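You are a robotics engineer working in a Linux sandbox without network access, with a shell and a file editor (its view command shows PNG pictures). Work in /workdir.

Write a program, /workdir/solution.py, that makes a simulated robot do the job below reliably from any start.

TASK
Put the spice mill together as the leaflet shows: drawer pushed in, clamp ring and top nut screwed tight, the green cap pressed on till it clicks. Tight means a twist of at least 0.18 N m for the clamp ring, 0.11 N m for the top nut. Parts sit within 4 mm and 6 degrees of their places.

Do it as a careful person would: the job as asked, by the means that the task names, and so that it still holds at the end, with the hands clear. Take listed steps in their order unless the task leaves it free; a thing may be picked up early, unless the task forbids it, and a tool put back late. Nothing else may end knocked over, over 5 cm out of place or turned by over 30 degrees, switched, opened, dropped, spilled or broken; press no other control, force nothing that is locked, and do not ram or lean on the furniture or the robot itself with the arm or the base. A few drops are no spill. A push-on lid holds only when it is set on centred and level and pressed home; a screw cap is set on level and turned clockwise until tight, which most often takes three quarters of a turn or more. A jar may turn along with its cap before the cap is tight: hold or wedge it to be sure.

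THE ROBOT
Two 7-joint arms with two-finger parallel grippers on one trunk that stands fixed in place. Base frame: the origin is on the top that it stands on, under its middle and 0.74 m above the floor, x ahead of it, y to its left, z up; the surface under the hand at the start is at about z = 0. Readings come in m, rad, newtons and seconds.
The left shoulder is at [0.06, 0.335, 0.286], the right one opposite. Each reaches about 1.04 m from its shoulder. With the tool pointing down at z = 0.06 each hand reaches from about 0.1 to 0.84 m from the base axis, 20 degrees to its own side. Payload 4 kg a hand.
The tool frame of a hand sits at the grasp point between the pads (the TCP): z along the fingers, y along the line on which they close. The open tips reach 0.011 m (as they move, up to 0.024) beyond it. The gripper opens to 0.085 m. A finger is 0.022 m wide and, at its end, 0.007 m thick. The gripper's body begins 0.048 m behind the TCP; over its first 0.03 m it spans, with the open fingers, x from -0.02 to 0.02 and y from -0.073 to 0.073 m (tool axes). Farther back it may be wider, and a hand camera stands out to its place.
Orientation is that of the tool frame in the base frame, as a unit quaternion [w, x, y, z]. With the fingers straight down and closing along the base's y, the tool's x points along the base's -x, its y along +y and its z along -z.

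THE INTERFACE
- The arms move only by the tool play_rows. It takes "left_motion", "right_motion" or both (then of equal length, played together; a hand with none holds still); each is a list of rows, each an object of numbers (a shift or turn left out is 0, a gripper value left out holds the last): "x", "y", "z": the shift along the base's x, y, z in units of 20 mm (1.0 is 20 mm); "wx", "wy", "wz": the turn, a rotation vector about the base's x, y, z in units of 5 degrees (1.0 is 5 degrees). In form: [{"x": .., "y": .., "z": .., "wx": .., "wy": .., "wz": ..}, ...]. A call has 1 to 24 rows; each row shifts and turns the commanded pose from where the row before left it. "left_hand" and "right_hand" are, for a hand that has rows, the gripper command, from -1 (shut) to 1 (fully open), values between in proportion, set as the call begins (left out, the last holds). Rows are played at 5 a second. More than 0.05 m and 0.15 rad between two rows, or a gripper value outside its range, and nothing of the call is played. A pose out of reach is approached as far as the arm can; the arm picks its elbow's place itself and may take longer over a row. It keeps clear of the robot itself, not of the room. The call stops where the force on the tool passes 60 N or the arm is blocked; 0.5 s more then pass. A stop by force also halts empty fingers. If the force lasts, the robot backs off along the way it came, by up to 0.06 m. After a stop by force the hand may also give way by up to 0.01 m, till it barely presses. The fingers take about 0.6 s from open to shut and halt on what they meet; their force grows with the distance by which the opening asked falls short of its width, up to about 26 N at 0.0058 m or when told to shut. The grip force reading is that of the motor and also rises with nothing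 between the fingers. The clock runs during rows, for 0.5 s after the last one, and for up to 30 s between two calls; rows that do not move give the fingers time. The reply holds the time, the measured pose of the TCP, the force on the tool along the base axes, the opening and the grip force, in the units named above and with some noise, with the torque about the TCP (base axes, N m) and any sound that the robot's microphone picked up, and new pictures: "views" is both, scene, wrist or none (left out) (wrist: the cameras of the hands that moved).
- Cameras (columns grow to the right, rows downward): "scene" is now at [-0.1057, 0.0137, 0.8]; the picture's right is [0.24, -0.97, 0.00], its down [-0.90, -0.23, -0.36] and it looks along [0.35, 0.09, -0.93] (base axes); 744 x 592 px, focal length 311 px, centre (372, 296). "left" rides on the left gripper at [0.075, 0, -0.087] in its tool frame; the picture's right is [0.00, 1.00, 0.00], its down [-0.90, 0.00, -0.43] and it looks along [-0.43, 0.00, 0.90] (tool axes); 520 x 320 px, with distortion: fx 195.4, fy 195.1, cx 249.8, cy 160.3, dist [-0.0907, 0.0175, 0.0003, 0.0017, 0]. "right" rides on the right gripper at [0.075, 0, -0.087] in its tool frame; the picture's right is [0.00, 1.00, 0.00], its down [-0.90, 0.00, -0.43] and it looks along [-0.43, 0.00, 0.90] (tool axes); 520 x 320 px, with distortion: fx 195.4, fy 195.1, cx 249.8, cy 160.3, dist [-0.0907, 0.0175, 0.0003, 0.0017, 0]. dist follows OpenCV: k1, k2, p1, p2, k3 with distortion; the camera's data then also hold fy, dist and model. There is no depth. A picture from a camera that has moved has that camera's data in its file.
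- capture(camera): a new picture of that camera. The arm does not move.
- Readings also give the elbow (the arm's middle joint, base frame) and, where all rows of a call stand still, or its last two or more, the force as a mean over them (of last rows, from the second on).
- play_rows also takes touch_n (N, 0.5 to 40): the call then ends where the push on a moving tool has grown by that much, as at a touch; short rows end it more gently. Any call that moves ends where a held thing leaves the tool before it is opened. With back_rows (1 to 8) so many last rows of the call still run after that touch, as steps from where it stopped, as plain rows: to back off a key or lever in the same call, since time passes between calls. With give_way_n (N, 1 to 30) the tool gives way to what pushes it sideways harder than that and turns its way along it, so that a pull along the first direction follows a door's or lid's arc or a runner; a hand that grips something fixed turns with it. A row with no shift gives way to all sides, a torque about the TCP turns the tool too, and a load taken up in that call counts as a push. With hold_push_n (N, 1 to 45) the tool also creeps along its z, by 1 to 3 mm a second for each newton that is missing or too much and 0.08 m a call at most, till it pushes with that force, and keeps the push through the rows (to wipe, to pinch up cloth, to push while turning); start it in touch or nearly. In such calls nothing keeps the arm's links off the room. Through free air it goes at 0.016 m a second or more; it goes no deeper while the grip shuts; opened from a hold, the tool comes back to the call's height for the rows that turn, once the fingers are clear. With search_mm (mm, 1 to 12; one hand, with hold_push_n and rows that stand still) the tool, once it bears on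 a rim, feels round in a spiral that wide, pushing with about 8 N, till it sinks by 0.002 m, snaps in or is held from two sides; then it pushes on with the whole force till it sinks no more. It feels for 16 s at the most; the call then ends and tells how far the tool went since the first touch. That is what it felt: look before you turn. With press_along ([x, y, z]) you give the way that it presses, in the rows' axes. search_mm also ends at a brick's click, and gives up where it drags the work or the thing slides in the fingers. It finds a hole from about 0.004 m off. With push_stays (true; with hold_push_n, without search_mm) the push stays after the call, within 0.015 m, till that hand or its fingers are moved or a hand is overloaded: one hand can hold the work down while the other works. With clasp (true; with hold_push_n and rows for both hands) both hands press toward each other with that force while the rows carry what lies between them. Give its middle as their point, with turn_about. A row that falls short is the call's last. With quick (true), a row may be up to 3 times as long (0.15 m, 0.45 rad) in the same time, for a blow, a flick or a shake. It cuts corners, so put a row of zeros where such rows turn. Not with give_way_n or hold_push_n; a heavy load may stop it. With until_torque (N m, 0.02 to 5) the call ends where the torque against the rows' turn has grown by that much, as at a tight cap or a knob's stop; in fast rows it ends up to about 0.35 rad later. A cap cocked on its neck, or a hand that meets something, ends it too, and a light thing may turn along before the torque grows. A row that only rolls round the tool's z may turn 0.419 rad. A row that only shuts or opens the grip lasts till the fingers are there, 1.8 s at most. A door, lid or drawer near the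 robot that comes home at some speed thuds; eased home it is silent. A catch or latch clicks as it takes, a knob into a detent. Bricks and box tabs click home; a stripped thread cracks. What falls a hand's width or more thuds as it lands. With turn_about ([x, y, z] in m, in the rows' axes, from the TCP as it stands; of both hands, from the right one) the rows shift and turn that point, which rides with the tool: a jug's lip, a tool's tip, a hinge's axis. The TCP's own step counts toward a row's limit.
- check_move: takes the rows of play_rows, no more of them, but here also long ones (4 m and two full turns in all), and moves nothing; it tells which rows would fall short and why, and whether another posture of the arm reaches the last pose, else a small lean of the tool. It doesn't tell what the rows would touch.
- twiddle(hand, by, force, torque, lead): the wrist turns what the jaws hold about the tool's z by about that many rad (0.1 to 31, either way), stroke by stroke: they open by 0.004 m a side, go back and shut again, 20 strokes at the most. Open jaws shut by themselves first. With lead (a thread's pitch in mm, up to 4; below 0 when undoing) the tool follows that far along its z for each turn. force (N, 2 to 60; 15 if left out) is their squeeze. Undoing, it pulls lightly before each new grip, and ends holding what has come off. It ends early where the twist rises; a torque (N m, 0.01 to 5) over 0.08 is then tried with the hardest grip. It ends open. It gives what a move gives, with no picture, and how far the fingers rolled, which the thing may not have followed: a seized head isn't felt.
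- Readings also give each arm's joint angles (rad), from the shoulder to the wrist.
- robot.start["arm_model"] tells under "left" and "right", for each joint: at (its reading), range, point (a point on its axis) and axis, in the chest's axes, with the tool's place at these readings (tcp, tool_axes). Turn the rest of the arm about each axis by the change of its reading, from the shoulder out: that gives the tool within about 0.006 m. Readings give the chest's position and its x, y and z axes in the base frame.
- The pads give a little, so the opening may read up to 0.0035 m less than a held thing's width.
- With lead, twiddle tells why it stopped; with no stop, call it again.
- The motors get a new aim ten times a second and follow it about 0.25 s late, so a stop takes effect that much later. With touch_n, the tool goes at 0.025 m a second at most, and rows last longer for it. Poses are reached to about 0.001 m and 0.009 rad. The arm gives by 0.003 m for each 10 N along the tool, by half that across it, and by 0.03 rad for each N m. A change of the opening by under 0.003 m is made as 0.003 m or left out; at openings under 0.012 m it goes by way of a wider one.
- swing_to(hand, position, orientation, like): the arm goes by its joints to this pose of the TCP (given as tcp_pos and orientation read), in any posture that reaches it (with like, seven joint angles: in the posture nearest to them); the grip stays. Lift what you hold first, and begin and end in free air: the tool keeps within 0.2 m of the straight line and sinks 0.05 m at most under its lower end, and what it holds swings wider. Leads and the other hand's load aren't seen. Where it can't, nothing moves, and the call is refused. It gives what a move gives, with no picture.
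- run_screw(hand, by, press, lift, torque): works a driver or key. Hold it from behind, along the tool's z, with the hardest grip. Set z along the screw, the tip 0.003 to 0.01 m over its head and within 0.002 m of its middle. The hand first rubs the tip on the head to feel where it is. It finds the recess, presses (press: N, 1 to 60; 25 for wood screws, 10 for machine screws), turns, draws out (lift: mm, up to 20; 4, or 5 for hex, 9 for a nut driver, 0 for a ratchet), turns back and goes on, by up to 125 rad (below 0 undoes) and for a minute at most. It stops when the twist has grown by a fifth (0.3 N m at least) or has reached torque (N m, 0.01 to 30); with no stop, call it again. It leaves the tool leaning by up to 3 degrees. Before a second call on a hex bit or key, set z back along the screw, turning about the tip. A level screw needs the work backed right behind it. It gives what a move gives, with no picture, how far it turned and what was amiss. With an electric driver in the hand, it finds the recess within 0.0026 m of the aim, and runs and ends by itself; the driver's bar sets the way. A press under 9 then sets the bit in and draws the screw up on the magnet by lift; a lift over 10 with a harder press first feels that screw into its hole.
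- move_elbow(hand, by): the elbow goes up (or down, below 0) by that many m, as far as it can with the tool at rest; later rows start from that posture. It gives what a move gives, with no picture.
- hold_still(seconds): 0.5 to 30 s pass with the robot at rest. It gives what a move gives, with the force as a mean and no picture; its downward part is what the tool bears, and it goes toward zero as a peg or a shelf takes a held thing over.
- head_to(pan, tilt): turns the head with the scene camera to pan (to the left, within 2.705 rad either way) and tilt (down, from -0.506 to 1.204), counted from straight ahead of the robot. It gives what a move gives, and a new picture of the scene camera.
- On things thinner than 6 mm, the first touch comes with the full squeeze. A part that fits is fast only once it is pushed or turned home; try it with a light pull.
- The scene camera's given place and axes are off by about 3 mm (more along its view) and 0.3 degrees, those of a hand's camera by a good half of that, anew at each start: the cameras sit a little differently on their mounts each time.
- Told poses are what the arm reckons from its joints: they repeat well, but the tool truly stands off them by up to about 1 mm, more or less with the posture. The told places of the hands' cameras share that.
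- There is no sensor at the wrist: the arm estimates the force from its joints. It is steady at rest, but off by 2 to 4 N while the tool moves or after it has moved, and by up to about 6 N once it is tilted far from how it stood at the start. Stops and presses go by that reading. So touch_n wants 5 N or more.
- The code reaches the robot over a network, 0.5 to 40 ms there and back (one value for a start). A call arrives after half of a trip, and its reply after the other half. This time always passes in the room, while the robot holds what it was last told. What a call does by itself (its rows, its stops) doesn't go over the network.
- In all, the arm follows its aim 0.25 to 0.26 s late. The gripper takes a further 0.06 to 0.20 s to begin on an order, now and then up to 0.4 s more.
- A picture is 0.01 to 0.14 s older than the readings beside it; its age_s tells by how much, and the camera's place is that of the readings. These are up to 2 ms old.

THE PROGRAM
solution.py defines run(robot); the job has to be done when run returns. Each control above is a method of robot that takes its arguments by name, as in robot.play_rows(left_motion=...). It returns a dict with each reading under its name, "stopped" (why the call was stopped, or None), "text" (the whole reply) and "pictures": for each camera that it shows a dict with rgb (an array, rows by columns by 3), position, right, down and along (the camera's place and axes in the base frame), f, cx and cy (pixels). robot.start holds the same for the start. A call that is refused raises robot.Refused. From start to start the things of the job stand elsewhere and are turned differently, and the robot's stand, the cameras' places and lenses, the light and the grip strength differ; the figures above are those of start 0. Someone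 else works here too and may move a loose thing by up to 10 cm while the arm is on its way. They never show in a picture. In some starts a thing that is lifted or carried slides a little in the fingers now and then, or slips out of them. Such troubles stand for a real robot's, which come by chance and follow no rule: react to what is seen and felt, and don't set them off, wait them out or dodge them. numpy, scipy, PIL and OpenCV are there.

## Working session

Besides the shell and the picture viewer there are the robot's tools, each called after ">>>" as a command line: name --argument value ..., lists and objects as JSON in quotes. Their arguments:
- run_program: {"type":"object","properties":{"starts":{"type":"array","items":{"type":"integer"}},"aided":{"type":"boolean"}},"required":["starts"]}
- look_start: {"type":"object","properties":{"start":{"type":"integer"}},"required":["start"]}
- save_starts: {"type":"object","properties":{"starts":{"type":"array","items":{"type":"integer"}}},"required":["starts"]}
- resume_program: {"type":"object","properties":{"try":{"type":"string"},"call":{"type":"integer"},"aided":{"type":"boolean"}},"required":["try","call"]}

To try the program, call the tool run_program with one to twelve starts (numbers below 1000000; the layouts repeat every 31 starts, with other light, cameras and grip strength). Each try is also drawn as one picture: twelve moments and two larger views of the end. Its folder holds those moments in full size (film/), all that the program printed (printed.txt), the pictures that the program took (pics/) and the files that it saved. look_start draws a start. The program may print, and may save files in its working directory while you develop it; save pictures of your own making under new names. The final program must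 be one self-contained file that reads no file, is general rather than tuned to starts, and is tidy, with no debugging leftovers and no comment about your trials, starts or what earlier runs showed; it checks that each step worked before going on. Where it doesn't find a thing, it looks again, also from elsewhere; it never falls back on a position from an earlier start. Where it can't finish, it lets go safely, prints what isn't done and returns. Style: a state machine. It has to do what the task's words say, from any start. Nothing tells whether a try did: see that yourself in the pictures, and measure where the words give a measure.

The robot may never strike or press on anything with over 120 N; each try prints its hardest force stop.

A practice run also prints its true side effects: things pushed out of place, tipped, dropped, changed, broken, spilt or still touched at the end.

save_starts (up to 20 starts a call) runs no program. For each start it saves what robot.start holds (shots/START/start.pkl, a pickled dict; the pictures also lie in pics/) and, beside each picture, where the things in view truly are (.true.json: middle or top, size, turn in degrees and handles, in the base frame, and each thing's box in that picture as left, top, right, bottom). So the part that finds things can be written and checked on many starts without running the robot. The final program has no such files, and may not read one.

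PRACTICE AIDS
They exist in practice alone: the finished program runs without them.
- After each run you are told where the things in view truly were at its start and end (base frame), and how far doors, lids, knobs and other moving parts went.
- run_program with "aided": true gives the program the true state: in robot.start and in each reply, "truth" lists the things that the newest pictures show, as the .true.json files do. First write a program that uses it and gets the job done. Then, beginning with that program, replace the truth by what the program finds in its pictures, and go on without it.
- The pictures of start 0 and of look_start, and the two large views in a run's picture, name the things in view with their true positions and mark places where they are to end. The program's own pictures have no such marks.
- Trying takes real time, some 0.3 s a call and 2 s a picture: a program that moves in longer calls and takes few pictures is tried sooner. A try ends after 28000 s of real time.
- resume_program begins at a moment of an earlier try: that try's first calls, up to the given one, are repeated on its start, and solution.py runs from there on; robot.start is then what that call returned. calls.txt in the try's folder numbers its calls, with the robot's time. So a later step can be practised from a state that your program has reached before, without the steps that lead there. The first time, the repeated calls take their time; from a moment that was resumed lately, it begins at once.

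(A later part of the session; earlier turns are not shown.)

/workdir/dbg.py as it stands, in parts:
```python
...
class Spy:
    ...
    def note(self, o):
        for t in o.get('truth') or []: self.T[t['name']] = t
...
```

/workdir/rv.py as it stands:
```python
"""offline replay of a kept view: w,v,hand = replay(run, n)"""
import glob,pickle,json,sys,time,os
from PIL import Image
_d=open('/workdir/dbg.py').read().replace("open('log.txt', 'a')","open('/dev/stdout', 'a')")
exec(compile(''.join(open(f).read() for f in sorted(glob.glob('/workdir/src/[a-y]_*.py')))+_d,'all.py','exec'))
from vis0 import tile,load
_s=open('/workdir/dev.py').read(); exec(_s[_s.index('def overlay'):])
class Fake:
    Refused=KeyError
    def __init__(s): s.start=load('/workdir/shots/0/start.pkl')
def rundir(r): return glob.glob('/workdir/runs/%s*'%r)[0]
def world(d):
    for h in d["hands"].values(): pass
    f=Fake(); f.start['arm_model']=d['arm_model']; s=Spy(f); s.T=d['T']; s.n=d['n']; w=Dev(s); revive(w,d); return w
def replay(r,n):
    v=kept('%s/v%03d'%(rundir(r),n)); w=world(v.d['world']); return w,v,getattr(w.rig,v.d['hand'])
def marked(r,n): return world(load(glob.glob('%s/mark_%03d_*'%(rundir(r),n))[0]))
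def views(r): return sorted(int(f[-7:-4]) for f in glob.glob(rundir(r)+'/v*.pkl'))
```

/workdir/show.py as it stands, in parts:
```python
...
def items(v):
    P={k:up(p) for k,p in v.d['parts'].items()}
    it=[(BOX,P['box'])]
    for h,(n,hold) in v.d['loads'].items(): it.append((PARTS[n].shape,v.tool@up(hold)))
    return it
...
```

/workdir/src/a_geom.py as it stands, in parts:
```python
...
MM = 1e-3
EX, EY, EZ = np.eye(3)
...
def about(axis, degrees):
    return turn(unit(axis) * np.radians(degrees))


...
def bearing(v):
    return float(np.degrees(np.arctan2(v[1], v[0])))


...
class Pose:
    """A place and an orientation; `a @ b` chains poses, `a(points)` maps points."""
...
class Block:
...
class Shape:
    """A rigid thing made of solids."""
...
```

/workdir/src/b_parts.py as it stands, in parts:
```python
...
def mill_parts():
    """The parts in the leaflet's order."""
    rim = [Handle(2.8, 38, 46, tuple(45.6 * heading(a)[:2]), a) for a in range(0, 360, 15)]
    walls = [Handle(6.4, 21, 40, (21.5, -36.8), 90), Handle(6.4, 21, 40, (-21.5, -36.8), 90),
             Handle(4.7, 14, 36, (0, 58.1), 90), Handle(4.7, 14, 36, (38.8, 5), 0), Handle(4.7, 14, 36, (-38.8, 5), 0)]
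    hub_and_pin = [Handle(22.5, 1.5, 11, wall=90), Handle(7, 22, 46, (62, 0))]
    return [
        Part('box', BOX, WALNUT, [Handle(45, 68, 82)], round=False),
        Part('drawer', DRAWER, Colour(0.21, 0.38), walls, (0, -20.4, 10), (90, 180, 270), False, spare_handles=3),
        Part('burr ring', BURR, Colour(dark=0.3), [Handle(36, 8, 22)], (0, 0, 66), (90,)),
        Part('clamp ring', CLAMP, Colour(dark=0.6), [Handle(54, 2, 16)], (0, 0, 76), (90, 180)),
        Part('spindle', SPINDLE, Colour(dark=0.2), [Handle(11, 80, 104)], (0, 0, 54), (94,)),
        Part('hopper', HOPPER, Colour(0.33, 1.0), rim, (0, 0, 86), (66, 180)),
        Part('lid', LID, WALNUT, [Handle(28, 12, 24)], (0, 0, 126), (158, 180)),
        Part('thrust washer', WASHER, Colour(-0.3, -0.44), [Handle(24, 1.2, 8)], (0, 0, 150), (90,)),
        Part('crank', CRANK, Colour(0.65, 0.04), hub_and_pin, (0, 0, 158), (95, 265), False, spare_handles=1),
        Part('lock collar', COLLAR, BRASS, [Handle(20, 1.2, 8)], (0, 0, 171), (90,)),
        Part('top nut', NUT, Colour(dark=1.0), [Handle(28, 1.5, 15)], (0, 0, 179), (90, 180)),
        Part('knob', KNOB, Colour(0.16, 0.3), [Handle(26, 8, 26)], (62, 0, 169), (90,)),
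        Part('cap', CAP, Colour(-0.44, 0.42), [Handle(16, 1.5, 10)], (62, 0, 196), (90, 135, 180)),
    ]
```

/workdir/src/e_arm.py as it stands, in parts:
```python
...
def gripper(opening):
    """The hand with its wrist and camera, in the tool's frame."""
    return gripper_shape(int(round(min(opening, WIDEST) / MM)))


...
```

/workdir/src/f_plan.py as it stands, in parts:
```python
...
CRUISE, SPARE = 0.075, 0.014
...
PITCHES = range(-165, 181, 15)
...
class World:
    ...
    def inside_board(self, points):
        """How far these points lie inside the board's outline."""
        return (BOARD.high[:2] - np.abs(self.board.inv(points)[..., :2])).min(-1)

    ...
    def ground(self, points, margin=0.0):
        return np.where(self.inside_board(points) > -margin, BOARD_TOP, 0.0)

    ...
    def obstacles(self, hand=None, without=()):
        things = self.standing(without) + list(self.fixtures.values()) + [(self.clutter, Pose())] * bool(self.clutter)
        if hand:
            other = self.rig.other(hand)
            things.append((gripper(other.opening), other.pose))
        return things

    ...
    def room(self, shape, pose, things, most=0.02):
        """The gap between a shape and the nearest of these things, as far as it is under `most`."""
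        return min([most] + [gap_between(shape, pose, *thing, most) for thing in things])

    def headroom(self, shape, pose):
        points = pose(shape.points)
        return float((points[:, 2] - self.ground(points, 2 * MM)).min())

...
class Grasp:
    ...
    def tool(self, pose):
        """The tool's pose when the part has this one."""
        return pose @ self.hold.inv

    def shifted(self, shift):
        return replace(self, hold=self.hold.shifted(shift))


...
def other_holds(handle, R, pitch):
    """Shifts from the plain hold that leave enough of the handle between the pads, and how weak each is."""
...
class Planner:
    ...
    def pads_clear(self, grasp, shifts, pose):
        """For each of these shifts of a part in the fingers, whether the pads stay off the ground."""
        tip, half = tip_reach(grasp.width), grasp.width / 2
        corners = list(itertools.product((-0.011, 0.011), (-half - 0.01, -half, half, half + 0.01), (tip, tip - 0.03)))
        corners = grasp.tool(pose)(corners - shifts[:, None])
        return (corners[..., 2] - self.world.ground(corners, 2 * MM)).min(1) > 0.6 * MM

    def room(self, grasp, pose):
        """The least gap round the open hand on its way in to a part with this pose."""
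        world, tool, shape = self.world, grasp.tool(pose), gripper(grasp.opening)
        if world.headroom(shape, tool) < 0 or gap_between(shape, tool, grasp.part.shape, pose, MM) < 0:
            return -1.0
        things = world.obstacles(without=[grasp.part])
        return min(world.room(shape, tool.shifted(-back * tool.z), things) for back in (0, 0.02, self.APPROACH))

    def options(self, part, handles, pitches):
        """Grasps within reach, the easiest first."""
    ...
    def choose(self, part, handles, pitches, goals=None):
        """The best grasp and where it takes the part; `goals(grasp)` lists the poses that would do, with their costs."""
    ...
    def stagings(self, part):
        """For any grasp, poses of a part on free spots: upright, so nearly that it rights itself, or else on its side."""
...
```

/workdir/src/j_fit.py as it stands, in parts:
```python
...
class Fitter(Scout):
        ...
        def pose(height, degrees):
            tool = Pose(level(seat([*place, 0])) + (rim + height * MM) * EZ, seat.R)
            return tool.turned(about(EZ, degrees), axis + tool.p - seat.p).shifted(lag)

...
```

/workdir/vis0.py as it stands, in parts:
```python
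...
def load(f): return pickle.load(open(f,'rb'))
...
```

```bash
cd /workdir && cat src/g_find.py; sed -n 1,253p src/a_geom.py
```

```text
# ----------------------------------------------------------------------------
# Finding things in pictures
# ----------------------------------------------------------------------------

LEAFLET_LEAN = 28.7
FAINT, CLEAR, PLAIN = 0.14, 0.23, 0.4
PART_SEEN, MILL_SEEN = 0.3, 0.42
SURE = 30
SMALL = 0.035


def find_board(view):
    poses = [Pose([0.33, 0, 0], about(EZ, yaw)) for yaw in np.arange(-6, 6.1, 1.0)]
    return find_shape(BOARD, view, poses, grid(5, 120, 300, 0), freedom((10, 10, 0.1), (0.01, 0.01, 1)))


def find_leaflet(view, board):
    pose = board @ Pose([BOARD.high[0], 0, 0], about(EY, LEAFLET_LEAN))
    return find_shape(LEAFLET, view, [pose], grid(4, 40, 320, 0), freedom((10, 10, 3), (0.3, 2, 2)))


def board_white(views, board):
    """The board's colour as one camera shows it."""
    spots = board(grid(10, 120, 400, 0) + BOARD_TOP * EZ)
    samples = np.vstack([view.lookup(view.rgb, uv)[view.shows(uv)] for view in views for uv in [view.pixels(spots)]])
    return np.median(samples[samples.min(1) >= np.median(samples.min(1))], axis=0)


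def floor_cells(centre, reach, step):
    xs, ys = (np.arange(-r, r, step) for r in reach)
    return np.stack(np.meshgrid(xs, ys, 0.0, indexing='ij'), -1)[:, :, 0] + level(centre)


def find_clutter(world, views):
    """Large things beside the board that do not look like the table, as one low shape."""
    step = 6
    cells = floor_cells(world.board.p, (0.2, 0.72), step * MM)
    beside = world.inside_board(cells) < -0.004
    odd, seen = np.zeros((2, *beside.shape))
    others = world.silhouettes()
    for view in views:
        uv = view.pixels(cells + 0.01 * EZ)
        shown = view.masked(others).shows(uv) & beside & (unit(view.camera.p - cells)[..., 2] > 0.55)
        tone = np.log(view.lookup(view.rgb, uv) + 8)
        chroma = tone[..., :2] - tone[..., 1:]
        odd += shown & (np.linalg.norm(chroma - np.median(chroma[shown], axis=0), axis=2) > 0.12)
        seen += shown
    solid = ndimage.binary_fill_holes(ndimage.binary_closing(odd > 0.6 * seen, iterations=1))
    solid = ndimage.binary_opening(solid, ndimage.iterate_structure(ndimage.generate_binary_structure(2, 1), 4))
    blocks = []
    for row, line in zip(cells[::2] / MM, solid[::2]):
        for run, in ndimage.find_objects(ndimage.label(line)[0]):
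            blocks.append(Block(row[0, 0] + [-step, step], row[[run.start, run.stop - 1], 1] + [-step, step], (0, 30)))
    return Shape(*blocks) if blocks else None


class Search:
    """The search for one loose part in some pictures, however it lies."""

    CELL = 3 * MM

    def __init__(self, world, part, views):
        self.world, self.part = world, part
        others = world.silhouettes(without=part)
        self.views = [view.masked(others) for view in views]
        self.shape, self.colour = part.shape, part.colour
        if part is world.in_holder:
            self.shape, self.colour = SPINDLE_IN_HOLDER, None
        self.fits = []
        self.size = self.shape.high - self.shape.low
        self.foot = np.ptp(self.shape.points[self.shape.points[:, 2] < 12 * MM * (not part.round) + MM], axis=0).max()
        rim = world.board(BOARD.creases(MM)[0])
        heaps = [block.corners for block in world.clutter.solids] if world.clutter else []
        self.telling = {view: view.likeness(self.colour) * (view.clear & ~view.covered(heaps))
                        * (1 - view.nearness(view.pixels(rim))) for view in self.views}

    def likely_spots(self, centre, reach, count):
        """Places near the centre where edges of the part's colour run all ways, the likeliest first."""
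        cells = floor_cells(centre, reach, self.CELL)
        slender = self.shape is SPINDLE_IN_HOLDER
        heights = np.array([0.15, 0.7, 0.95]) * self.size[2] if slender else [0.6 * self.size[2]]
        spread = (0.15 if slender else 0.3) * max(self.size[:2]) / self.CELL
        merit = 1.0
        for height in heights:
            total, weight = 0.0, 0.3
            for view in self.views:
                edges = view.directions * self.telling[view][..., None]
                edges = np.dstack([edges, np.linalg.norm(edges, axis=2)]).astype(np.float32)
                uv = view.pixels(cells + (BOARD_TOP / 2 + height) * EZ)
                seen = view.shows(uv) * np.clip((unit(view.camera.p - cells)[..., 2] - 0.45) / 0.3, 0, 1)
                edges = cv2.GaussianBlur(view.sample(cv2.GaussianBlur(edges, (0, 0), 1), uv), (0, 0), spread)
                total = total + seen * (edges[..., 2] - (0 if slender else 0.8) * np.linalg.norm(edges[..., :2], axis=2))
                weight = weight + seen
            merit = merit * cv2.GaussianBlur(total / weight, (0, 0), 1) ** (1 / len(heights))
        peaks = (merit == ndimage.maximum_filter(merit, int(3 * spread) | 1)) & (merit > 0.2 * merit.max())
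        return cells[peaks][np.argsort(-merit[peaks])[:count]]

    def resting(self, R, spot, ground):
        return Pose(level(spot - R @ self.shape.middle) + EZ * (ground - (self.shape.points @ R[2]).min()), R)

    def grounds(self, spot):
        """The heights of what the part may stand on at a spot."""
        return {self.world.ground(spot, side * (4 * MM + self.foot / 4)).item() for side in (-1, 1)}

    def rests(self, spot, tumbled):
        """Poses in which the part may lie with its middle over a spot: flat, on the board's edge, or tumbled."""
        world, part = self.world, self.part
        period = 90 if part is world.box else 360
        count = round(period / min(20.0, np.degrees(7 * MM / self.shape.radius)))
        turns = [about(EZ, period * k / count) for k in range(count)]
        grounds = self.grounds(spot)
        if tumbled:
            return [self.resting(R @ about(EX, tilt), spot, ground) for tilt in part.tumbles for ground in grounds
                    for R in (turns[:1] if part.round and tilt == 180 else turns)]
        upright = turns[:1] if part.round else turns
        poses = [self.resting(R, spot, ground) for R in upright for ground in grounds]
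        if -self.shape.radius < world.inside_board(spot) < self.shape.radius / 2:
            steepest = min(40.0, np.degrees(2 * BOARD_TOP / self.foot))
            poses += [self.resting(about(np.cross(EZ, world.outward(spot)), share * steepest) @ R, spot, 0.0)
                      for R in upright for share in ((0.5, 0.75, 1) if part.round else (0.6,))]
        return poses

    def settle(self, guess, views, reaches=(3, 2, 1.2, 0.8)):
        """Fits the part from a guess; one that is all but flat on the ground is fitted as flat."""
        least = min(12.0, np.degrees(0.4 * BOARD_TOP / self.foot))
        pose = guess
        if self.shape is SPINDLE_IN_HOLDER:
            least = 2.0
            pose = fit_shape(self.shape, guess, views, freedom((5, 5, 0.3), (5, 5, 0.1)), (6, 4, 3, 2, 1.2, 0.8)).pose
        elif abs(wrap(guess.tilt, 180)) > least:
            by_edge = abs(self.world.inside_board(guess(self.shape.middle))) < self.shape.radius
            prior = freedom(3, 8) if by_edge else freedom((3, 3, 1), (2, 2, 12))
            pose = fit_shape(self.shape, guess, views, prior, reaches).pose
        if abs(wrap(pose.tilt, 180)) > least:
            return pose
        R = swung(pose.z, EZ * np.sign(pose.z[2])) @ pose.R
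        middle = pose(self.shape.middle)
        flat = self.resting(R, middle, self.world.ground(middle, 0.15 * self.foot).item())
        prior = freedom((4, 4, 0.3), (0.05, 0.05, 0.1 if self.part.round else 4))
        return fit_shape(self.shape, flat, views, prior, reaches).pose

    def plausibility(self, pose):
        """Parts mostly stand flat or lean from the board to the table; they neither hover nor sink in."""
        points = pose(self.shape.points)
        sunk = np.minimum(BOARD_TOP - points[:, 2], self.world.inside_board(points)).max()
        astray = max(0.0, sunk - 2 * MM, self.world.headroom(self.shape, pose) - 2 * MM)
        propped = 1 < pose.tilt < 45 and points[:, 2].min() > 4 * MM and self.shape is not SPINDLE_IN_HOLDER
        return (1 if pose.tilt < 1 else 0.6 if propped else 0.95) / (1 + (astray / (4 * MM)) ** 2)

    def wrong_way_up(self, pose, view):
        """For a part with one open end: how far the end in sight belies it, as the hole looks dark from a slant."""
        facing = unit(view.camera.p - pose(self.shape.middle)) @ pose.z
        if self.shape not in (NUT, CAP) or not 0.35 < abs(facing) < 0.985:
            return 0.0
        end, face = (self.size[2] * EZ, 0.58) if facing > 0 else (0 * EZ, 0.76)
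        middle, rim = (np.log(view.sample(view.rgb, view.pixels(pose(
            [[end + share * self.size[0] / 2 * heading(a) for a in range(0, 360, 30)]])))[0].mean(1) + 8)
            for share in (0.15, face))
        return abs(np.clip((np.median(rim) - np.quantile(middle, 0.25) - 0.1) / 0.25, 0, 1) - (facing < 0))

    def sight(self, view, pose):
        """The share of the part that is in a picture and not behind anything."""
        points = pose(self.shape.points[::3])
        return view.shows(view.pixels(points)).mean()

    def quality(self, pose, views):
        """How well a pose fits: the part's edges have to be in the pictures, and the pictures' edges on the part."""
        shown, wanted, explained, present = 0.0, 1e-9, 0.0, 1e-9
        for view in views:
            points, tangents = view.edges(self.shape, pose, 1.2)
            if len(points) < 8:
                continue
            uv, normals = view.normals(pose(points), tangents @ pose.R.T)
            body = np.zeros(view.clear.shape, np.uint8)
            cv2.fillConvexPoly(body, cv2.convexHull(np.round(uv).astype(np.int32)), 1)
            weight = 1 - 0.6 * view.lookup(cv2.erode(body, np.ones((3, 3), np.uint8)), uv)
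            agreement = view.agreement(uv, normals) * view.lookup(view.likeness(self.colour), uv)
            shown += weight @ agreement
            wanted += weight.sum() + 8
            region = cv2.dilate(body, np.ones((9, 9), np.uint8)) > 0
            strength = (view.directions[region] ** 2).sum(1) * self.telling[view][region]
            explained += strength @ view.nearness(uv)[region]
            present += strength.sum()
        whole = max(self.sight(view, pose) for view in views)
        return max(shown, 0) / wanted * explained / present * min(1, whole + 0.1) ** 1.5 * self.plausibility(pose)

    def fit_near(self, spot, tumbled, again=2):
        """The best fit of the part near a spot."""
        shape = self.shape
        upright = self.resting(np.eye(3), spot, BOARD_TOP / 2)
        sight = [self.sight(view, upright) ** 3 / length(view.camera.p - spot) ** 2 for view in self.views]
        views = [self.views[k] for k in np.argsort(sight)[::-1][:3] if sight[k] >= 0.3 * max(sight)]
        poses = self.rests(spot, tumbled)
        broad = (2 * shape.radius if tumbled else length(self.size[:2])) / MM
        reach = max(4 + broad / 4, 0.4 * broad - 8)
        shifts = grid(np.clip(broad / 30, 1.5, 3.5), reach, reach, 0)
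        scores = np.array([sweep(shape, views[:2], pose, shifts, self.colour) for pose in poses])
        fits = [self.settle(poses[k].shifted(shifts[np.argmax(scores[k])]), views) for k in np.argsort(-scores.max(1))[:6]]
        fits = [Fit(pose, self.quality(pose, views)) for pose in fits]
        self.fits += fits
        best = ranked(fits)[0]
        middle = level(best.pose(shape.middle))
        if again and length(middle - spot) > 0.12 * broad * MM:
            return ranked([best, self.fit_near(middle, tumbled, again - 1)])[0]
        return best

    def best(self, spots):
        """The best fit of the part near any of these spots."""
        best = Fit(None)
        small = self.shape.radius < SMALL
        for tumbled in (False, True)[:1 + (bool(self.part.tumbles) and self.shape is self.part.shape)]:
            for spot in spots:
                if small or best.support < (FAINT if tumbled else CLEAR):
                    best = ranked([best, self.fit_near(level(spot), tumbled)])[0]
        return best

    def exact(self, pose, reach=1):
        """The pose within this reach (mm) whose edges are seen most exactly; each picture may be off by a little."""
        shifts, slack = grid(0.5, reach, reach, 0), -2 * (grid(0.5, 1.5, 1.5, 0) ** 2).sum(1).reshape(7, 7) / MM ** 2
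        maps = [view.exactness(self.shape, pose, shifts).reshape(4 * reach + 1, -1) for view in self.views]
        total = sum(ndimage.grey_dilation(values, structure=slack) for values in maps)
        pose = pose.shifted(shifts[np.argmax(total)])
        doubt = sum(1 - self.plausibility(pose) + self.wrong_way_up(pose, view) for view in self.views)
        return Fit(pose, total.max() - SURE * doubt)

    def stances(self, spot):
        """Of all the ways in which a round part can stand, lie or lean over a spot, the best few that are unlike."""
        world, holder = self.world, self.shape is SPINDLE_IN_HOLDER
        rests = (0, 2.5, 5) if holder else (0, *self.part.tumbles)
        by_edge = abs(world.inside_board(spot)) < self.shape.radius and not holder
        grounds = self.grounds(spot)
        poses = [self.resting(about(EZ, yaw) @ about(EX, tilt), spot, ground)
                 for tilt in (range(0, max(rests) + 1, 15) if by_edge else rests)
                 for yaw in range(0, 360, 15 if tilt % 180 else 360) for ground in (grounds if tilt in rests else [0.0])]
        found = []
        for fit in ranked(self.exact(pose, 8 if holder else 4) for pose in poses):
            if len(found) < 5 and not any(self.part.alike(fit.pose, other) for other in found):
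                found.append(fit.pose)
        return found

    def closely(self, spot):
        """The part near a spot in close pictures, in the pose that is seen most exactly, and that pose's lead."""
        best = self.best([spot])
        poses = [fit.pose for fit in self.fits if fit.support >= best.support / 2]
        rough = [fit.pose for fit in ranked(self.exact(pose, 8) for pose in poses)[:3]]
        if self.shape.radius < SMALL or self.shape is SPINDLE_IN_HOLDER:
            rough += self.stances(best.pose(self.shape.middle))
        poses += [self.settle(pose, self.views, (1.2, 1, 0.8)) for pose in rough]
        fits = ranked(Fit(pose, self.exact(pose).support) for pose in poses)
        pose, exactness = fits[0].pose, fits[0].support
        lead = exactness - max([fit.support for fit in fits if not self.part.alike(fit.pose, pose)], default=0)
        return Fit(pose, max(best.support, self.quality(pose, self.views), CLEAR * (exactness > SURE / 2))), lead

    def anywhere(self, centre, reach):
        return self.best(self.likely_spots(centre, reach, 6))


def plate_signs(view, pose):
    """For each quarter turn of a box so posed, how clearly the brass plate of its front shows; None if out of sight."""
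    tone = np.log(view.rgb + 8)
    signs = []
    for quarter in range(4):
        side = pose @ Pose(R=about(EZ, 90 * quarter))
        strips = [side(grid(1, 6, 0, 2) * [2, 1, 1] + np.array([x, -60, 59]) * MM) for x in (0, -38, 38)]
        if unit(view.camera.p - strips[0][0]) @ -side.R[:, 1] < 0.35 or not all(
                (view.shows(view.pixels(strip)) & view.unscreened(strip)).mean() > 0.8 for strip in strips):
            signs.append(None)
            continue
        brass = [np.median(view.lookup(tone, view.pixels(strip)) @ [-1, 2, -1]) for strip in strips]
        signs.append(brass[0] - max(brass[1:]))
    return signs
import copy
import functools
import itertools
import operator
from dataclasses import dataclass, replace
from enum import Enum

import cv2
import numpy as np
from scipy import ndimage
from scipy.spatial.transform import Rotation

# ----------------------------------------------------------------------------
# Geometry
# ----------------------------------------------------------------------------

MM = 1e-3
EX, EY, EZ = np.eye(3)
by_cost = operator.itemgetter(0)


def unit(v):
    v = np.asarray(v, float)
    return v / (np.linalg.norm(v, axis=-1, keepdims=True) + 1e-12)


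def turn(vector):
    return Rotation.from_rotvec(np.array(vector, float)).as_matrix()


def about(axis, degrees):
    return turn(unit(axis) * np.radians(degrees))


def turn_between(start, end):
    """The rotation vector that takes one orientation to another."""
    return Rotation.from_matrix(end @ start.T).as_rotvec()


def angle(a, b):
    return float(np.degrees(np.arccos(np.clip(unit(a) @ unit(b), -1, 1))))


def wrap(degrees, period=360.0):
    return (degrees + period / 2) % period - period / 2


def heading(degrees):
    return about(EZ, degrees) @ EX


def bearing(v):
    return float(np.degrees(np.arctan2(v[1], v[0])))


def frame(z, x):
    """The orientation with this z axis whose x axis lies nearest to x."""
    z = unit(z)
    x = np.asarray(x, float) - z * (z @ x)
    if np.linalg.norm(x) < 1e-6:
        return frame(z, np.roll(z, 1) + [0.1, 0.2, 0.3])
    x = unit(x)
    return np.column_stack([x, np.cross(z, x), z])


def swung(a, b):
    """The shortest rotation that takes direction a to direction b."""
    return turn(unit(np.cross(a, b)) * np.radians(angle(a, b)))


def level(v):
    return np.asarray(v) * [1, 1, 0]


def length(v):
    return float(np.linalg.norm(v))


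class Pose:
    """A place and an orientation; `a @ b` chains poses, `a(points)` maps points."""

    def __init__(self, p=(0, 0, 0), R=None):
        self.p = np.array(p, float)
        self.R = np.eye(3) if R is None else np.array(R, float)

    def __matmul__(self, other):
        return Pose(self(other.p), self.R @ other.R)

    def __call__(self, points):
        return np.asarray(points) @ self.R.T + self.p

    @property
    def inv(self):
        return Pose(-self.p @ self.R, self.R.T)

    @property
    def z(self):
        return self.R[:, 2]

    @property
    def yaw(self):
        return bearing(self.R[:, 0])

    @property
    def tilt(self):
        return angle(self.z, EZ)

    def shifted(self, shift):
        return Pose(self.p + shift, self.R)

    def turned(self, rotation, pivot):
        return Pose(rotation @ (self.p - pivot) + pivot, rotation @ self.R)


# ----------------------------------------------------------------------------
# Solids and the edges that a camera sees of them (sizes are given in mm)
# ----------------------------------------------------------------------------


def along_line(a, b, spacing):
    n = max(1, int(round(np.linalg.norm(b - a) / spacing)))
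    points = a + np.outer((np.arange(n) + 0.5) / n, b - a)
    return points, np.tile(unit(b - a), (n, 1))


class Block:
    def __init__(self, xs, ys, zs):
        self.span = np.sort(np.array([xs, ys, zs], float)) * MM
        self.middle = self.span.mean(1)
        self.half = self.span[:, 1] - self.middle
        self.corners = np.array(list(itertools.product(*self.span)))
        self.lines = [(self.corners[i], self.corners[i | bit])
                      for bit in (1, 2, 4) for i in range(8) if not i & bit]

    def distance(self, points):
        d = np.abs(points - self.middle) - self.half
        return np.maximum(np.maximum(d[..., 0], d[..., 1]), d[..., 2])

    def creases(self, spacing):
        return [along_line(a, b, spacing) for a, b in self.lines]

    def contours(self, eye, spacing):
        return []


class Lathe:
    """A turned solid, from its anticlockwise outline of (radius, height)."""

    CELL = 0.25 * MM

    def __init__(self, outline, at=(0, 0, 0), axis=EZ):
        self.outline = np.array(outline, float) * MM
        self.pose = Pose(np.array(at) * MM, frame(axis, EX))
        self.back = self.pose.inv
        self.origin = np.array([0, self.outline[:, 1].min() - 4 * MM])
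        cells = (self.outline - self.origin) / self.CELL
        size = cells.max(0).astype(int) + 17
        filled = np.zeros(size[::-1], np.uint8)
        cv2.fillPoly(filled, [np.round(cells).astype(np.int32)], 1)
        self.field = self.CELL * (ndimage.distance_transform_edt(1 - filled)
                                  - np.maximum(ndimage.distance_transform_edt(filled) - 1, 0))

    def distance(self, points):
        local = self.back(points)
        r = np.hypot(local[..., 0], local[..., 1]) / self.CELL
        z = (local[..., 2] - self.origin[1]) / self.CELL
        j = np.clip(r + 0.5, 0, self.field.shape[1] - 1).astype(int)
        i = np.clip(z + 0.5, 0, self.field.shape[0] - 1).astype(int)
        return self.field[i, j] + self.CELL * np.maximum(np.hypot(r - j, z - i) - 1, 0)

    def creases(self, spacing):
        rings = []
        for r, z in self.outline[self.outline[:, 0] > 0]:
            a = np.linspace(0, 2 * np.pi, max(6, int(2 * np.pi * r / spacing)), endpoint=False)
            c, s = np.cos(a), np.sin(a)
            rings.append((self.pose(np.column_stack([r * c, r * s, z + 0 * a])),
                          np.column_stack([-s, c, 0 * a]) @ self.pose.R.T))
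        return rings

    def contours(self, eye, spacing):
        eye = self.back(eye)
        far, towards = np.hypot(eye[0], eye[1]) + 1e-9, np.arctan2(eye[1], eye[0])
        lines = []
        for (r0, z0), (r1, z1) in zip(self.outline, np.roll(self.outline, -1, 0)):
            if z1 - z0 < 1.5 * MM:
                continue
            cosine = (r0 + (r1 - r0) / (z1 - z0) * (eye[2] - z0)) / far
            if abs(cosine) < 1:
                for a in towards + np.arccos(cosine) * np.array([-1, 1]):
                    ends = self.pose([[r * np.cos(a), r * np.sin(a), z] for r, z in ((r0, z0), (r1, z1))])
                    lines.append(along_line(*ends, spacing))
        return lines


class Shape:
    """A rigid thing made of solids."""

    def __init__(self, *solids):
        self.solids = solids
        self.crease_cache = {}
        self.points = self.creases(4 * MM)[0]
        self.low, self.high = self.points.min(0), self.points.max(0)
        self.middle = (self.low + self.high) / 2
        self.radius = float(np.linalg.norm(self.points - self.middle, axis=1).max())

    def distance(self, points):
        return np.min([solid.distance(points) for solid in self.solids], axis=0)

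    def gap(self, points, most):
        """The least distance to these points, as far as it is under `most`."""
        near = points[((points > self.low - most) & (points < self.high + most)).all(1)]
        return min(most, self.distance(near).min()) if len(near) else most

    def creases(self, spacing):
        if spacing not in self.crease_cache:
            pieces = [piece for solid in self.solids for piece in solid.creases(spacing)]
            self.crease_cache[spacing] = [np.vstack(part) for part in zip(*pieces)]
        return self.crease_cache[spacing]

    def hides(self, points, eye):
        """Which points, in its own frame, this thing covers as seen from the eye."""
        rays = unit(eye - points)
        nearest = np.einsum('ij,ij->i', self.middle - points, rays)
        miss = np.linalg.norm(points + rays * nearest[:, None] - self.middle, axis=1)
        gone = np.maximum(nearest - self.radius, 0.6 * MM)
        hidden = np.zeros(len(points), bool)
        live = np.flatnonzero(miss < self.radius)
        steps = np.arange(8)
        stride = np.full(len(points), 0.5 * MM)
        while len(live):
            t = gone[live, None] + stride[live, None] * steps
            depth = self.distance(points[live, None] + t[..., None] * rays[live, None])
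            hidden[live] = (depth < -0.2 * MM).any(1)
            gone[live] = t[:, -1] + np.maximum(depth[:, -1], stride[live])
            stride[live] = np.minimum(stride[live] * 2, 3 * MM)
            live = live[~hidden[live] & (gone[live] < nearest[live] + self.radius)]
        return hidden

    def edges(self, eye, spacing):
        """Points and tangents, in its own frame, of the edges in sight from the eye."""
        spacing = 2.0 ** (round(2 * np.log2(spacing)) / 2)
        pieces = [self.creases(spacing)] + [c for s in self.solids for c in s.contours(eye, spacing)]
        points, tangents = (np.vstack(part) for part in zip(*pieces))
        seen = ~self.hides(points, eye)
        return points[seen], tangents[seen]


def gap_between(shape, pose, other, other_pose, most):
    relation = other_pose.inv @ pose
    middle = relation(shape.middle)
    if length(middle - np.clip(middle, other.low, other.high)) > shape.radius + most:
        return most
    return min(other.gap(relation(shape.points), most), shape.gap(relation.inv(other.points), most))
```

```bash
cd /workdir && cat t.py; cat > t6.py <<'E'
from rv import *
w=marked('036_start126',450); W=w.world; P=w.planner; p=W.parts['top nut']
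for h in w.rig.hands: h.pose=h.aim=h.rest
print(p.pose.p,p.pose.z, W.board.p, W.board.yaw, [h.shoulder for h in w.rig.hands])
for cost,g in P.options(p,p.handles,PITCHES):
    t=g.tool(p.pose)
    if not np.isfinite(cost): continue
    shifts,weak=other_holds(g.handle,g.hold.R.T,g.pitch); clear=P.pads_clear(g,shifts,p.pose)
    if not clear.any(): print('%.2f'%cost,g.hand.name,g.pitch,t.z,t.R[:,0],'pads'); continue
    gg=g.shifted(shifts[clear][0]); gg.opening=g.width+SPARE/2; t=gg.tool(p.pose); sh=gripper(gg.opening)
    rooms={k:W.room(sh,t,[v])*1e3 for k,v in list(W.fixtures.items())+[('clutter',(W.clutter,Pose()))]}
    print('%.2f'%cost,g.hand.name,g.pitch,t.z,t.R[:,0],'room %.1f'%(P.room(gg,p.pose)*1e3),'head %.1f'%(W.headroom(sh,t)*1e3),{k:round(v,1) for k,v in rooms.items() if v<20})
E
python3 t6.py
```

```text
from sharp import *
cs=load('cases.pkl')
ims=[]
for run,n,name,tilt in [('033_start62',609,'cap',90),('033_start62',812,'cap',90),('033_start62',611,'cap',90),('033_start62',611,'cap',135),('034_start74',37,'cap',90),('034_start74',40,'cap',90),('034_start75',58,'top nut',90),('034_start75',60,'top nut',90),('034_start75',76,'top nut',180),('034_start75',78,'top nut',180),('034_start67',30,'top nut',30),('034_start75',38,'cap',135)]:
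    c=[c for c in cs if c['run']==run and n in c['ns']][0]
    w,v,h=replay(run,n); p=w.world.parts[name]; S=Search(w.world,p,[v]); spot=level(c['centre'])
    r=[x for x in rank(S,spot,[v]) if abs(x[1].tilt-tilt)<12]
    if not r: continue
    r=r[0]; pose=r[1]; sh=grid(.2,1,1,0); j=np.argmax(sharp(p.shape,v,pose,sh))
    cc=pose(p.shape.middle); W=p.shape.radius*2.4; size=400
    im=overlay(v,[],c=cc,w=W,size=size)
    uv=v.pixels(cc); half=W/v.metres_per_pixel(cc)/2/max(0.5,unit(cc-v.camera.p)@v.camera.z); k=size/2/half
    R=ridge(v); here=np.dstack(np.meshgrid(*map(np.arange,v.size))); m=(np.abs(R-here).max(2)<0.6)&(np.abs(here-uv).max(2)<half)&(np.linalg.norm(v.directions,axis=2)>0.4)
    for q in R[m]: u=(q-uv)*k+size/2; cv2.circle(im,(int(u[0]),int(u[1])),1,(0,0,255),-1)
    for q,s,ww,o in zip(DBG['q'][j],DBG['s'][j],DBG['w'],DBG['outer']): u=(q-uv)*k+size/2; cv2.circle(im,(int(u[0]),int(u[1])),int(1+3*ww**.5),(int(255*(1-s)),int(255*s),0),-1 if o else 1)
    ims.append(label(im,'%d %.0f t%d'%(n,r[0],pose.tilt)))
tile(ims,4,'pics/a.png')
[ 0.1 -0.3  0. ] [-1. -0. -0.] [ 0.3  0.1 -0. ] -0.003293566359871353 [array([0.1, 0.3, 0.3]), array([ 0.1, -0.3,  0.3])]
1.05 right -135 [-0.7 -0.  -0.7] [ 0.7  0.  -0.7] room -1000.0 head -2.9 {'right arm': np.float64(16.0)}
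1.08 right -135 [-0.7  0.2 -0.7] [ 0.7  0.2 -0.7] room -1000.0 head -3.6 {'right arm': np.float64(15.3), 'clutter': np.float64(18.9)}
1.08 right -135 [-0.7 -0.2 -0.7] [ 0.7 -0.2 -0.7] room -1000.0 head -3.6 {'right arm': np.float64(17.2)}
1.15 left -105 [-0.2 -0.  -1. ] [ 1.   0.  -0.2] room -1000.0 head -6.7 {'right arm': np.float64(2.8)}
1.15 left 105 [-0.2 -0.  -1. ] [-1.  -0.   0.2] room -1000.0 head -6.7 {'right arm': np.float64(-21.5)}
1.16 left -105 [-0.2 -0.3 -0.9] [ 1.  -0.  -0.2] room -1000.0 head -4.8 {'right arm': np.float64(10.0)}
1.18 left 105 [-0.2 -0.3 -0.9] [-1.   0.   0.2] room -1000.0 head -4.8 {'right arm': np.float64(5.4)}
1.22 right -120 [-0.5 -0.2 -0.8] [ 0.9 -0.1 -0.5] room -1000.0 head -5.5 {'right arm': np.float64(17.9)}
1.30 right -150 [-0.9 -0.  -0.5] [ 0.5  0.  -0.9] room -1000.0 head -29.5 {'right arm': np.float64(16.1)}
1.32 right -150 [-0.9  0.1 -0.5] [ 0.5  0.2 -0.8] room -1000.0 head -26.3 {'right arm': np.float64(15.2), 'clutter': np.float64(13.2)}
1.32 left -90 [ 0.  0. -1.] [1. 0. 0.] room -43.8 head 8.7 {'right arm': np.float64(-43.8)}
1.32 left 90 [ 0.  0. -1.] [-1. -0. -0.] room -49.8 head 8.7 {'right arm': np.float64(-49.8)}
1.32 right -150 [-0.8 -0.2 -0.5] [ 0.5 -0.2 -0.8] room -1000.0 head -26.3 {'right arm': np.float64(17.6)}
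1.34 left -120 [-0.5 -0.2 -0.8] [ 0.9 -0.1 -0.5] room -1000.0 head -5.5 {'right arm': np.float64(17.9)}
1.45 left 120 [-0.5 -0.2 -0.8] [-0.9  0.1  0.5] room -1000.0 head -5.5 {'right arm': np.float64(17.9)}
1.49 left 90 [ 0.  -0.3 -1. ] [-1. -0. -0.] room -10.8 head 3.5 {'right arm': np.float64(-10.8)}
1.49 left -90 [ 0.  -0.3 -1. ] [1. 0. 0.] room -2.5 head 3.5 {'right arm': np.float64(-2.5)}
1.57 left -135 [-0.7 -0.2 -0.7] [ 0.7 -0.2 -0.7] room -1000.0 head -3.6 {'right arm': np.float64(17.2)}
1.59 left -120 [-0.5 -0.  -0.9] [ 0.9  0.  -0.5] room -1000.0 head -8.3 {'right arm': np.float64(17.5)}
1.59 left 120 [-0.5 -0.  -0.9] [-0.9 -0.   0.5] room -1000.0 head -8.3 {'right arm': np.float64(2.0)}
1.65 left 135 [-0.7 -0.2 -0.7] [-0.7  0.2  0.7] room -1000.0 head -3.6 {'right arm': np.float64(17.2)}
1.73 right -120 [-0.5 -0.  -0.9] [ 0.9  0.  -0.5] room -1000.0 head -8.3 {'right arm': np.float64(17.5)}
1.98 left 75 [ 0.3  0.  -1. ] [-1.  -0.  -0.3] room -52.8 head 0.9 {'right arm': np.float64(-52.8)}
1.98 left -75 [ 0.3  0.  -1. ] [1.  0.  0.3] room -52.8 head 0.9 {'right arm': np.float64(-52.8)}
2.10 left 75 [ 0.3 -0.2 -0.9] [-1.  -0.1 -0.3] room -23.2 head 2.3 {'right arm': np.float64(-23.0)}
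2.10 left -75 [ 0.3 -0.2 -0.9] [1.  0.1 0.3] room -23.2 head 2.3 {'right arm': np.float64(-23.0)}
2.16 left 75 [ 0.3  0.3 -0.9] [-1.   0.  -0.3] room -61.0 head 1.7 {'right arm': np.float64(-57.0)}
2.16 left -75 [ 0.3  0.3 -0.9] [ 1.  -0.   0.3] room -61.0 head 1.7 {'right arm': np.float64(-57.0)}
2.29 left -135 [-0.7 -0.  -0.7] [ 0.7  0.  -0.7] room -1000.0 head -2.9 {'right arm': np.float64(16.0)}
2.29 left 135 [-0.7 -0.  -0.7] [-0.7 -0.   0.7] room -1000.0 head -2.9 {'right arm': np.float64(16.0)}
2.50 left -150 [-0.8 -0.2 -0.5] [ 0.5 -0.2 -0.8] room -1000.0 head -26.3 {'right arm': np.float64(17.6)}
2.50 left 150 [-0.8 -0.2 -0.5] [-0.5  0.2  0.8] room -1000.0 head -5.0 {'right arm': np.float64(17.6)}
```

```bash
cd /workdir && grep -l "def chain" *.py bak/*/* 2>/dev/null; cat tp.py | head -60; ls shots | tr '\n' ' '; python3 - <<'E'
import glob,json,re
import numpy as np
rows=[]
for d in sorted(glob.glob('/workdir/shots/*'),key=lambda s:int(s.split('/')[-1])):
    T={}
    for f in glob.glob(d+'/pics/*.true.json')+glob.glob(d+'/*.true.json'):
        j=json.load(open(f))
        for t in (j if isinstance(j,list) else j.get('things',[])): T[t['name']]=t
    b=T.get('white work board')
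    c=lambda t: t.get('centre') or t.get('middle') or t.get('top')
    s=' '.join('%s(%d,%d,t%d)'%(n.split()[-1][:5],c(t)[0]*1e3,c(t)[1]*1e3,t.get('tilt',0)) for n,t in T.items() if c(t) and c(t)[0]<0.2 and abs(c(t)[1])<0.6)
    print(d.split('/')[-1],np.round(np.array(c(b))*1e3) if b else None,s)
E
```

```text
"""planner check on true layouts"""
from rv import *
def layout(s):
    f=Fake(); f.start=load('/workdir/shots/%d/start.pkl'%s); T={}
    for c in ['scene','left','right']:
        for t in json.load(open(f'shots/{s}/pics/000_{c}.true.json'))['things']: T[t['name']]=t
    sp=Spy(f); sp.T=T; w=Dev(sp); W=w.world
    for h in w.rig.hands: h.pose=h.aim=h.rest
    b=T.get('white work board'); W.board=Pose([*b['centre'][:2],0]) if b else Pose([.34,.1,0])
    l=T.get('spice mill leaflet'); W.fixtures['leaflet']=(LEAFLET,Pose([W.board.p[0]+.14+.028,l['centre'][1] if l else W.board.p[1]+.19,0],about(EY,LEAFLET_LEAN)))
        t=sp.truth(n)
        if not t: continue
        c=np.array(t['centre']); R=about(EZ,t['yaw'])
        if 1<t['tilt']<45: R=about(np.cross(EZ,W.outward(c)),t['tilt'])@R
        elif t['tilt']>=45: R=R@about(EX,t['tilt'])
        pose=Pose(c-R@p.shape.middle,R)
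        if t['tilt']<=1 or t['tilt']>=45: pose=pose.shifted(-W.headroom(p.shape,pose)*EZ)
        W.note(p,pose)
    return w
if __name__=='__main__':
  for s in eval(sys.argv[1]):
    w=layout(s); W=w.world; P=w.planner; o=[]; t0=time.time()
    site,bl=P.site(); W.reserved=[(MILL_ROOM,site),(DRAWER_ROOM,site)]
    for p in bl:
        g,goal=P.choose(p,p.handles,PITCHES,P.stagings(p)); o.append('clear %s %s'%(p.name,g and g.pitch))
        if g: p.pose=goal
    if site is not W.box.pose:
        g,goal=P.choose(W.box,W.box.handles,PITCHES,lambda g:[(0,site)]); o.append('box %s'%(g and g.pitch)); W.box.pose=site
    W.box.fitted=True
    for n,p in list(W.parts.items())[1:]:
        if p.pose is None: o.append(n+' ?'); p.pose=W.seat(p); p.fitted=True; continue
        for k in range(4):
            goals=(lambda g:[(0,W.seat(p)@Pose([0,-DRAWER_OUT,0]))]) if n=='drawer' else None
            g=P.choose(p,p.fitting_handles,[0],goals)[0] if p.pose.tilt<2 else None
            if g: break
            g2,goal=P.choose(p,p.handles,PITCHES,P.stagings(p)); o.append('%s:%s'%(n[:6],'%s%d'%(g2.hand.name[0],g2.pitch) if g2 else 'NONE'))
            if not g2: break
            W.note(p,goal)
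        p.pose=W.seat(p); p.fitted=True
        if n=='spindle': W.in_holder=None
        if n in('clamp ring','top nut') and g:
            st=P.stop(w.rig.other(g.hand),p)
            o.append('brace' if st else 'NOBRACE '+n)
    print(s,np.round(site.p*1e3),round(site.yaw),', '.join(o),'%.0fs'%(time.time()-t0),flush=True)
0 1 10 11 12 13 14 15 2 3 4 5 6 7 8 9 0 [340.  70.  12.] box(162,51,t6) crank(167,-216,t0) cap(167,-113,t180)
1 [ 340. -130.   12.] crank(166,-347,t10) ring(166,-7,t0)
2 [290. 120.  12.] ring(160,86,t0) nut(139,-272,t90) cap(100,-105,t0)
3 [340. 120.  12.] knob(153,-75,t0) ring(152,251,t0)
4 [340.  70.  12.] crank(155,-236,t0) colla(181,293,t0) ring(181,204,t16) cap(135,-124,t0)
5 [340. 170.  12.] nut(188,-69,t33) cap(181,-171,t0)
6 [340. 170.  12.] nut(154,-62,t0) cap(191,-245,t0)
7 [340. 170.  12.] crank(168,-42,t10) colla(181,410,t0) knob(170,-122,t0)
8 [290.  70.  12.] box(188,53,t0) ring(182,309,t0) knob(152,-269,t0) ring(160,204,t0) cap(54,-135,t0)
9 [340. 120.  12.] crank(181,-203,t12) knob(169,-163,t0) ring(175,128,t14)
10 [340.  70.  12.] knob(150,-108,t0) ring(165,183,t0)
11 [340. 170.  12.] ring(159,152,t0)
12 [290.  20.  12.] box(169,-46,t0) ring(153,246,t0) cap(141,-207,t90)
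13 [340. 170.  12.] box(191,119,t8) ring(189,405,t29) cap(163,-216,t134)
14 [340.  20.  12.] box(162,140,t7) crank(182,-380,t0) ring(151,-28,t0)
15 [290. 120.  12.] ring(197,346,t0) crank(161,-297,t0) knob(161,-203,t0) ring(174,173,t0) nut(95,-204,t0)
```

```bash
cd /workdir && cat > mc.py <<'E'
"""planner Monte Carlo: python3 mc.py seed count names"""
from rv import *
def chain(W,P,p):
    o=[]
    for k in range(5):
        g=P.choose(p,p.fitting_handles,[0],None)[0] if p.pose.tilt<2 else None
        if g: return o
        g2,goal=P.choose(p,p.handles,PITCHES,P.stagings(p))
        if not g2:
            push=P.push(p) if hasattr(P,'push') else None
            if not push: return o+['NONE']
            o.append('push'); W.note(p,push[-1]); continue
        o.append('%s%d>%d'%(g2.hand.name[0],g2.pitch,round(goal.tilt)))
        if goal.tilt<40 and p.round: goal=Pose([*goal(p.shape.middle)[:2],float(W.ground(goal.p))])
        W.note(p,goal)
    return o+['LOOP']
def case(rng,names):
    w=marked('036_start126',450); W=w.world
    for h in w.rig.hands: h.pose=h.aim=h.rest
    for p in W.parts.values():
        if not p.fitted: p.pose=None
    d=np.array([rng.choice([0,0.05]),rng.choice([-0.25,-0.1,-0.05,0,0.05]),0])
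    W.board=W.board.shifted(d); W.clutter=Shape(*[Block(*((b.span+d[:,None])/MM)) for b in W.clutter.solids])
    for k in ('leaflet','holder'): W.fixtures[k]=(W.fixtures[k][0],W.fixtures[k][1].shifted(d))
    p=W.parts[rng.choice(names)]; p.fitted=False; p.pose=None
    for q in list(W.parts.values())[list(W.parts).index(p.name):]: q.fitted=False; q.pose=None
    while True:
        spot=np.array([rng.uniform(0.09,0.21),W.board.p[1]+rng.uniform(-0.47,0.3),0])
        tilt=rng.choice([0,0]+list(p.tumbles)) if p.name in('cap','top nut','knob','burr ring') else 0
        if abs(W.inside_board(spot))<p.shape.radius*0.8 and p.round: continue
        R=about(EZ,rng.uniform(0,360))@about(EX,tilt); pose=Pose(spot-R@p.shape.middle,R); pose=pose.shifted(-W.headroom(p.shape,pose)*EZ)
        if W.room(p.shape,pose,W.obstacles())>0.005: break
    W.note(p,pose); return w,p
if __name__=='__main__':
    for k in eval(sys.argv[1]):
        w,p=case(np.random.default_rng(k),sys.argv[2].split(',')); t0=time.time(); at=np.round(p.middle*1e3); t=p.pose.tilt; b=bearing(p.pose.z) if t>1 else p.pose.yaw
        print(k,p.name,at,'tilt %.0f b %.0f edge %.0f'%(t,b,w.world.inside_board(p.middle)*1e3),chain(w.world,w.planner,p),'%.0fs'%(time.time()-t0),flush=True)
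E
cat both; time ./both mc.py "range(0,60) cap,top_nut" "x" 2>&1 | head -5
```

```text
#!/bin/sh
export OMP_NUM_THREADS=1 OPENBLAS_NUM_THREADS=1
python3 $1 "$2" > /tmp/o1 2>&1 & python3 $1 "$3" > /tmp/o2 2>&1; wait; cat /tmp/o1 /tmp/o2
Traceback (most recent call last):
  File "/workdir/mc.py", line 35, in <module>
    for k in eval(sys.argv[1]):
             ~~~~^^^^^^^^^^^^^
  File "<string>", line 1
real	0m0.593s
user	0m1.033s
sys	0m0.112s
```

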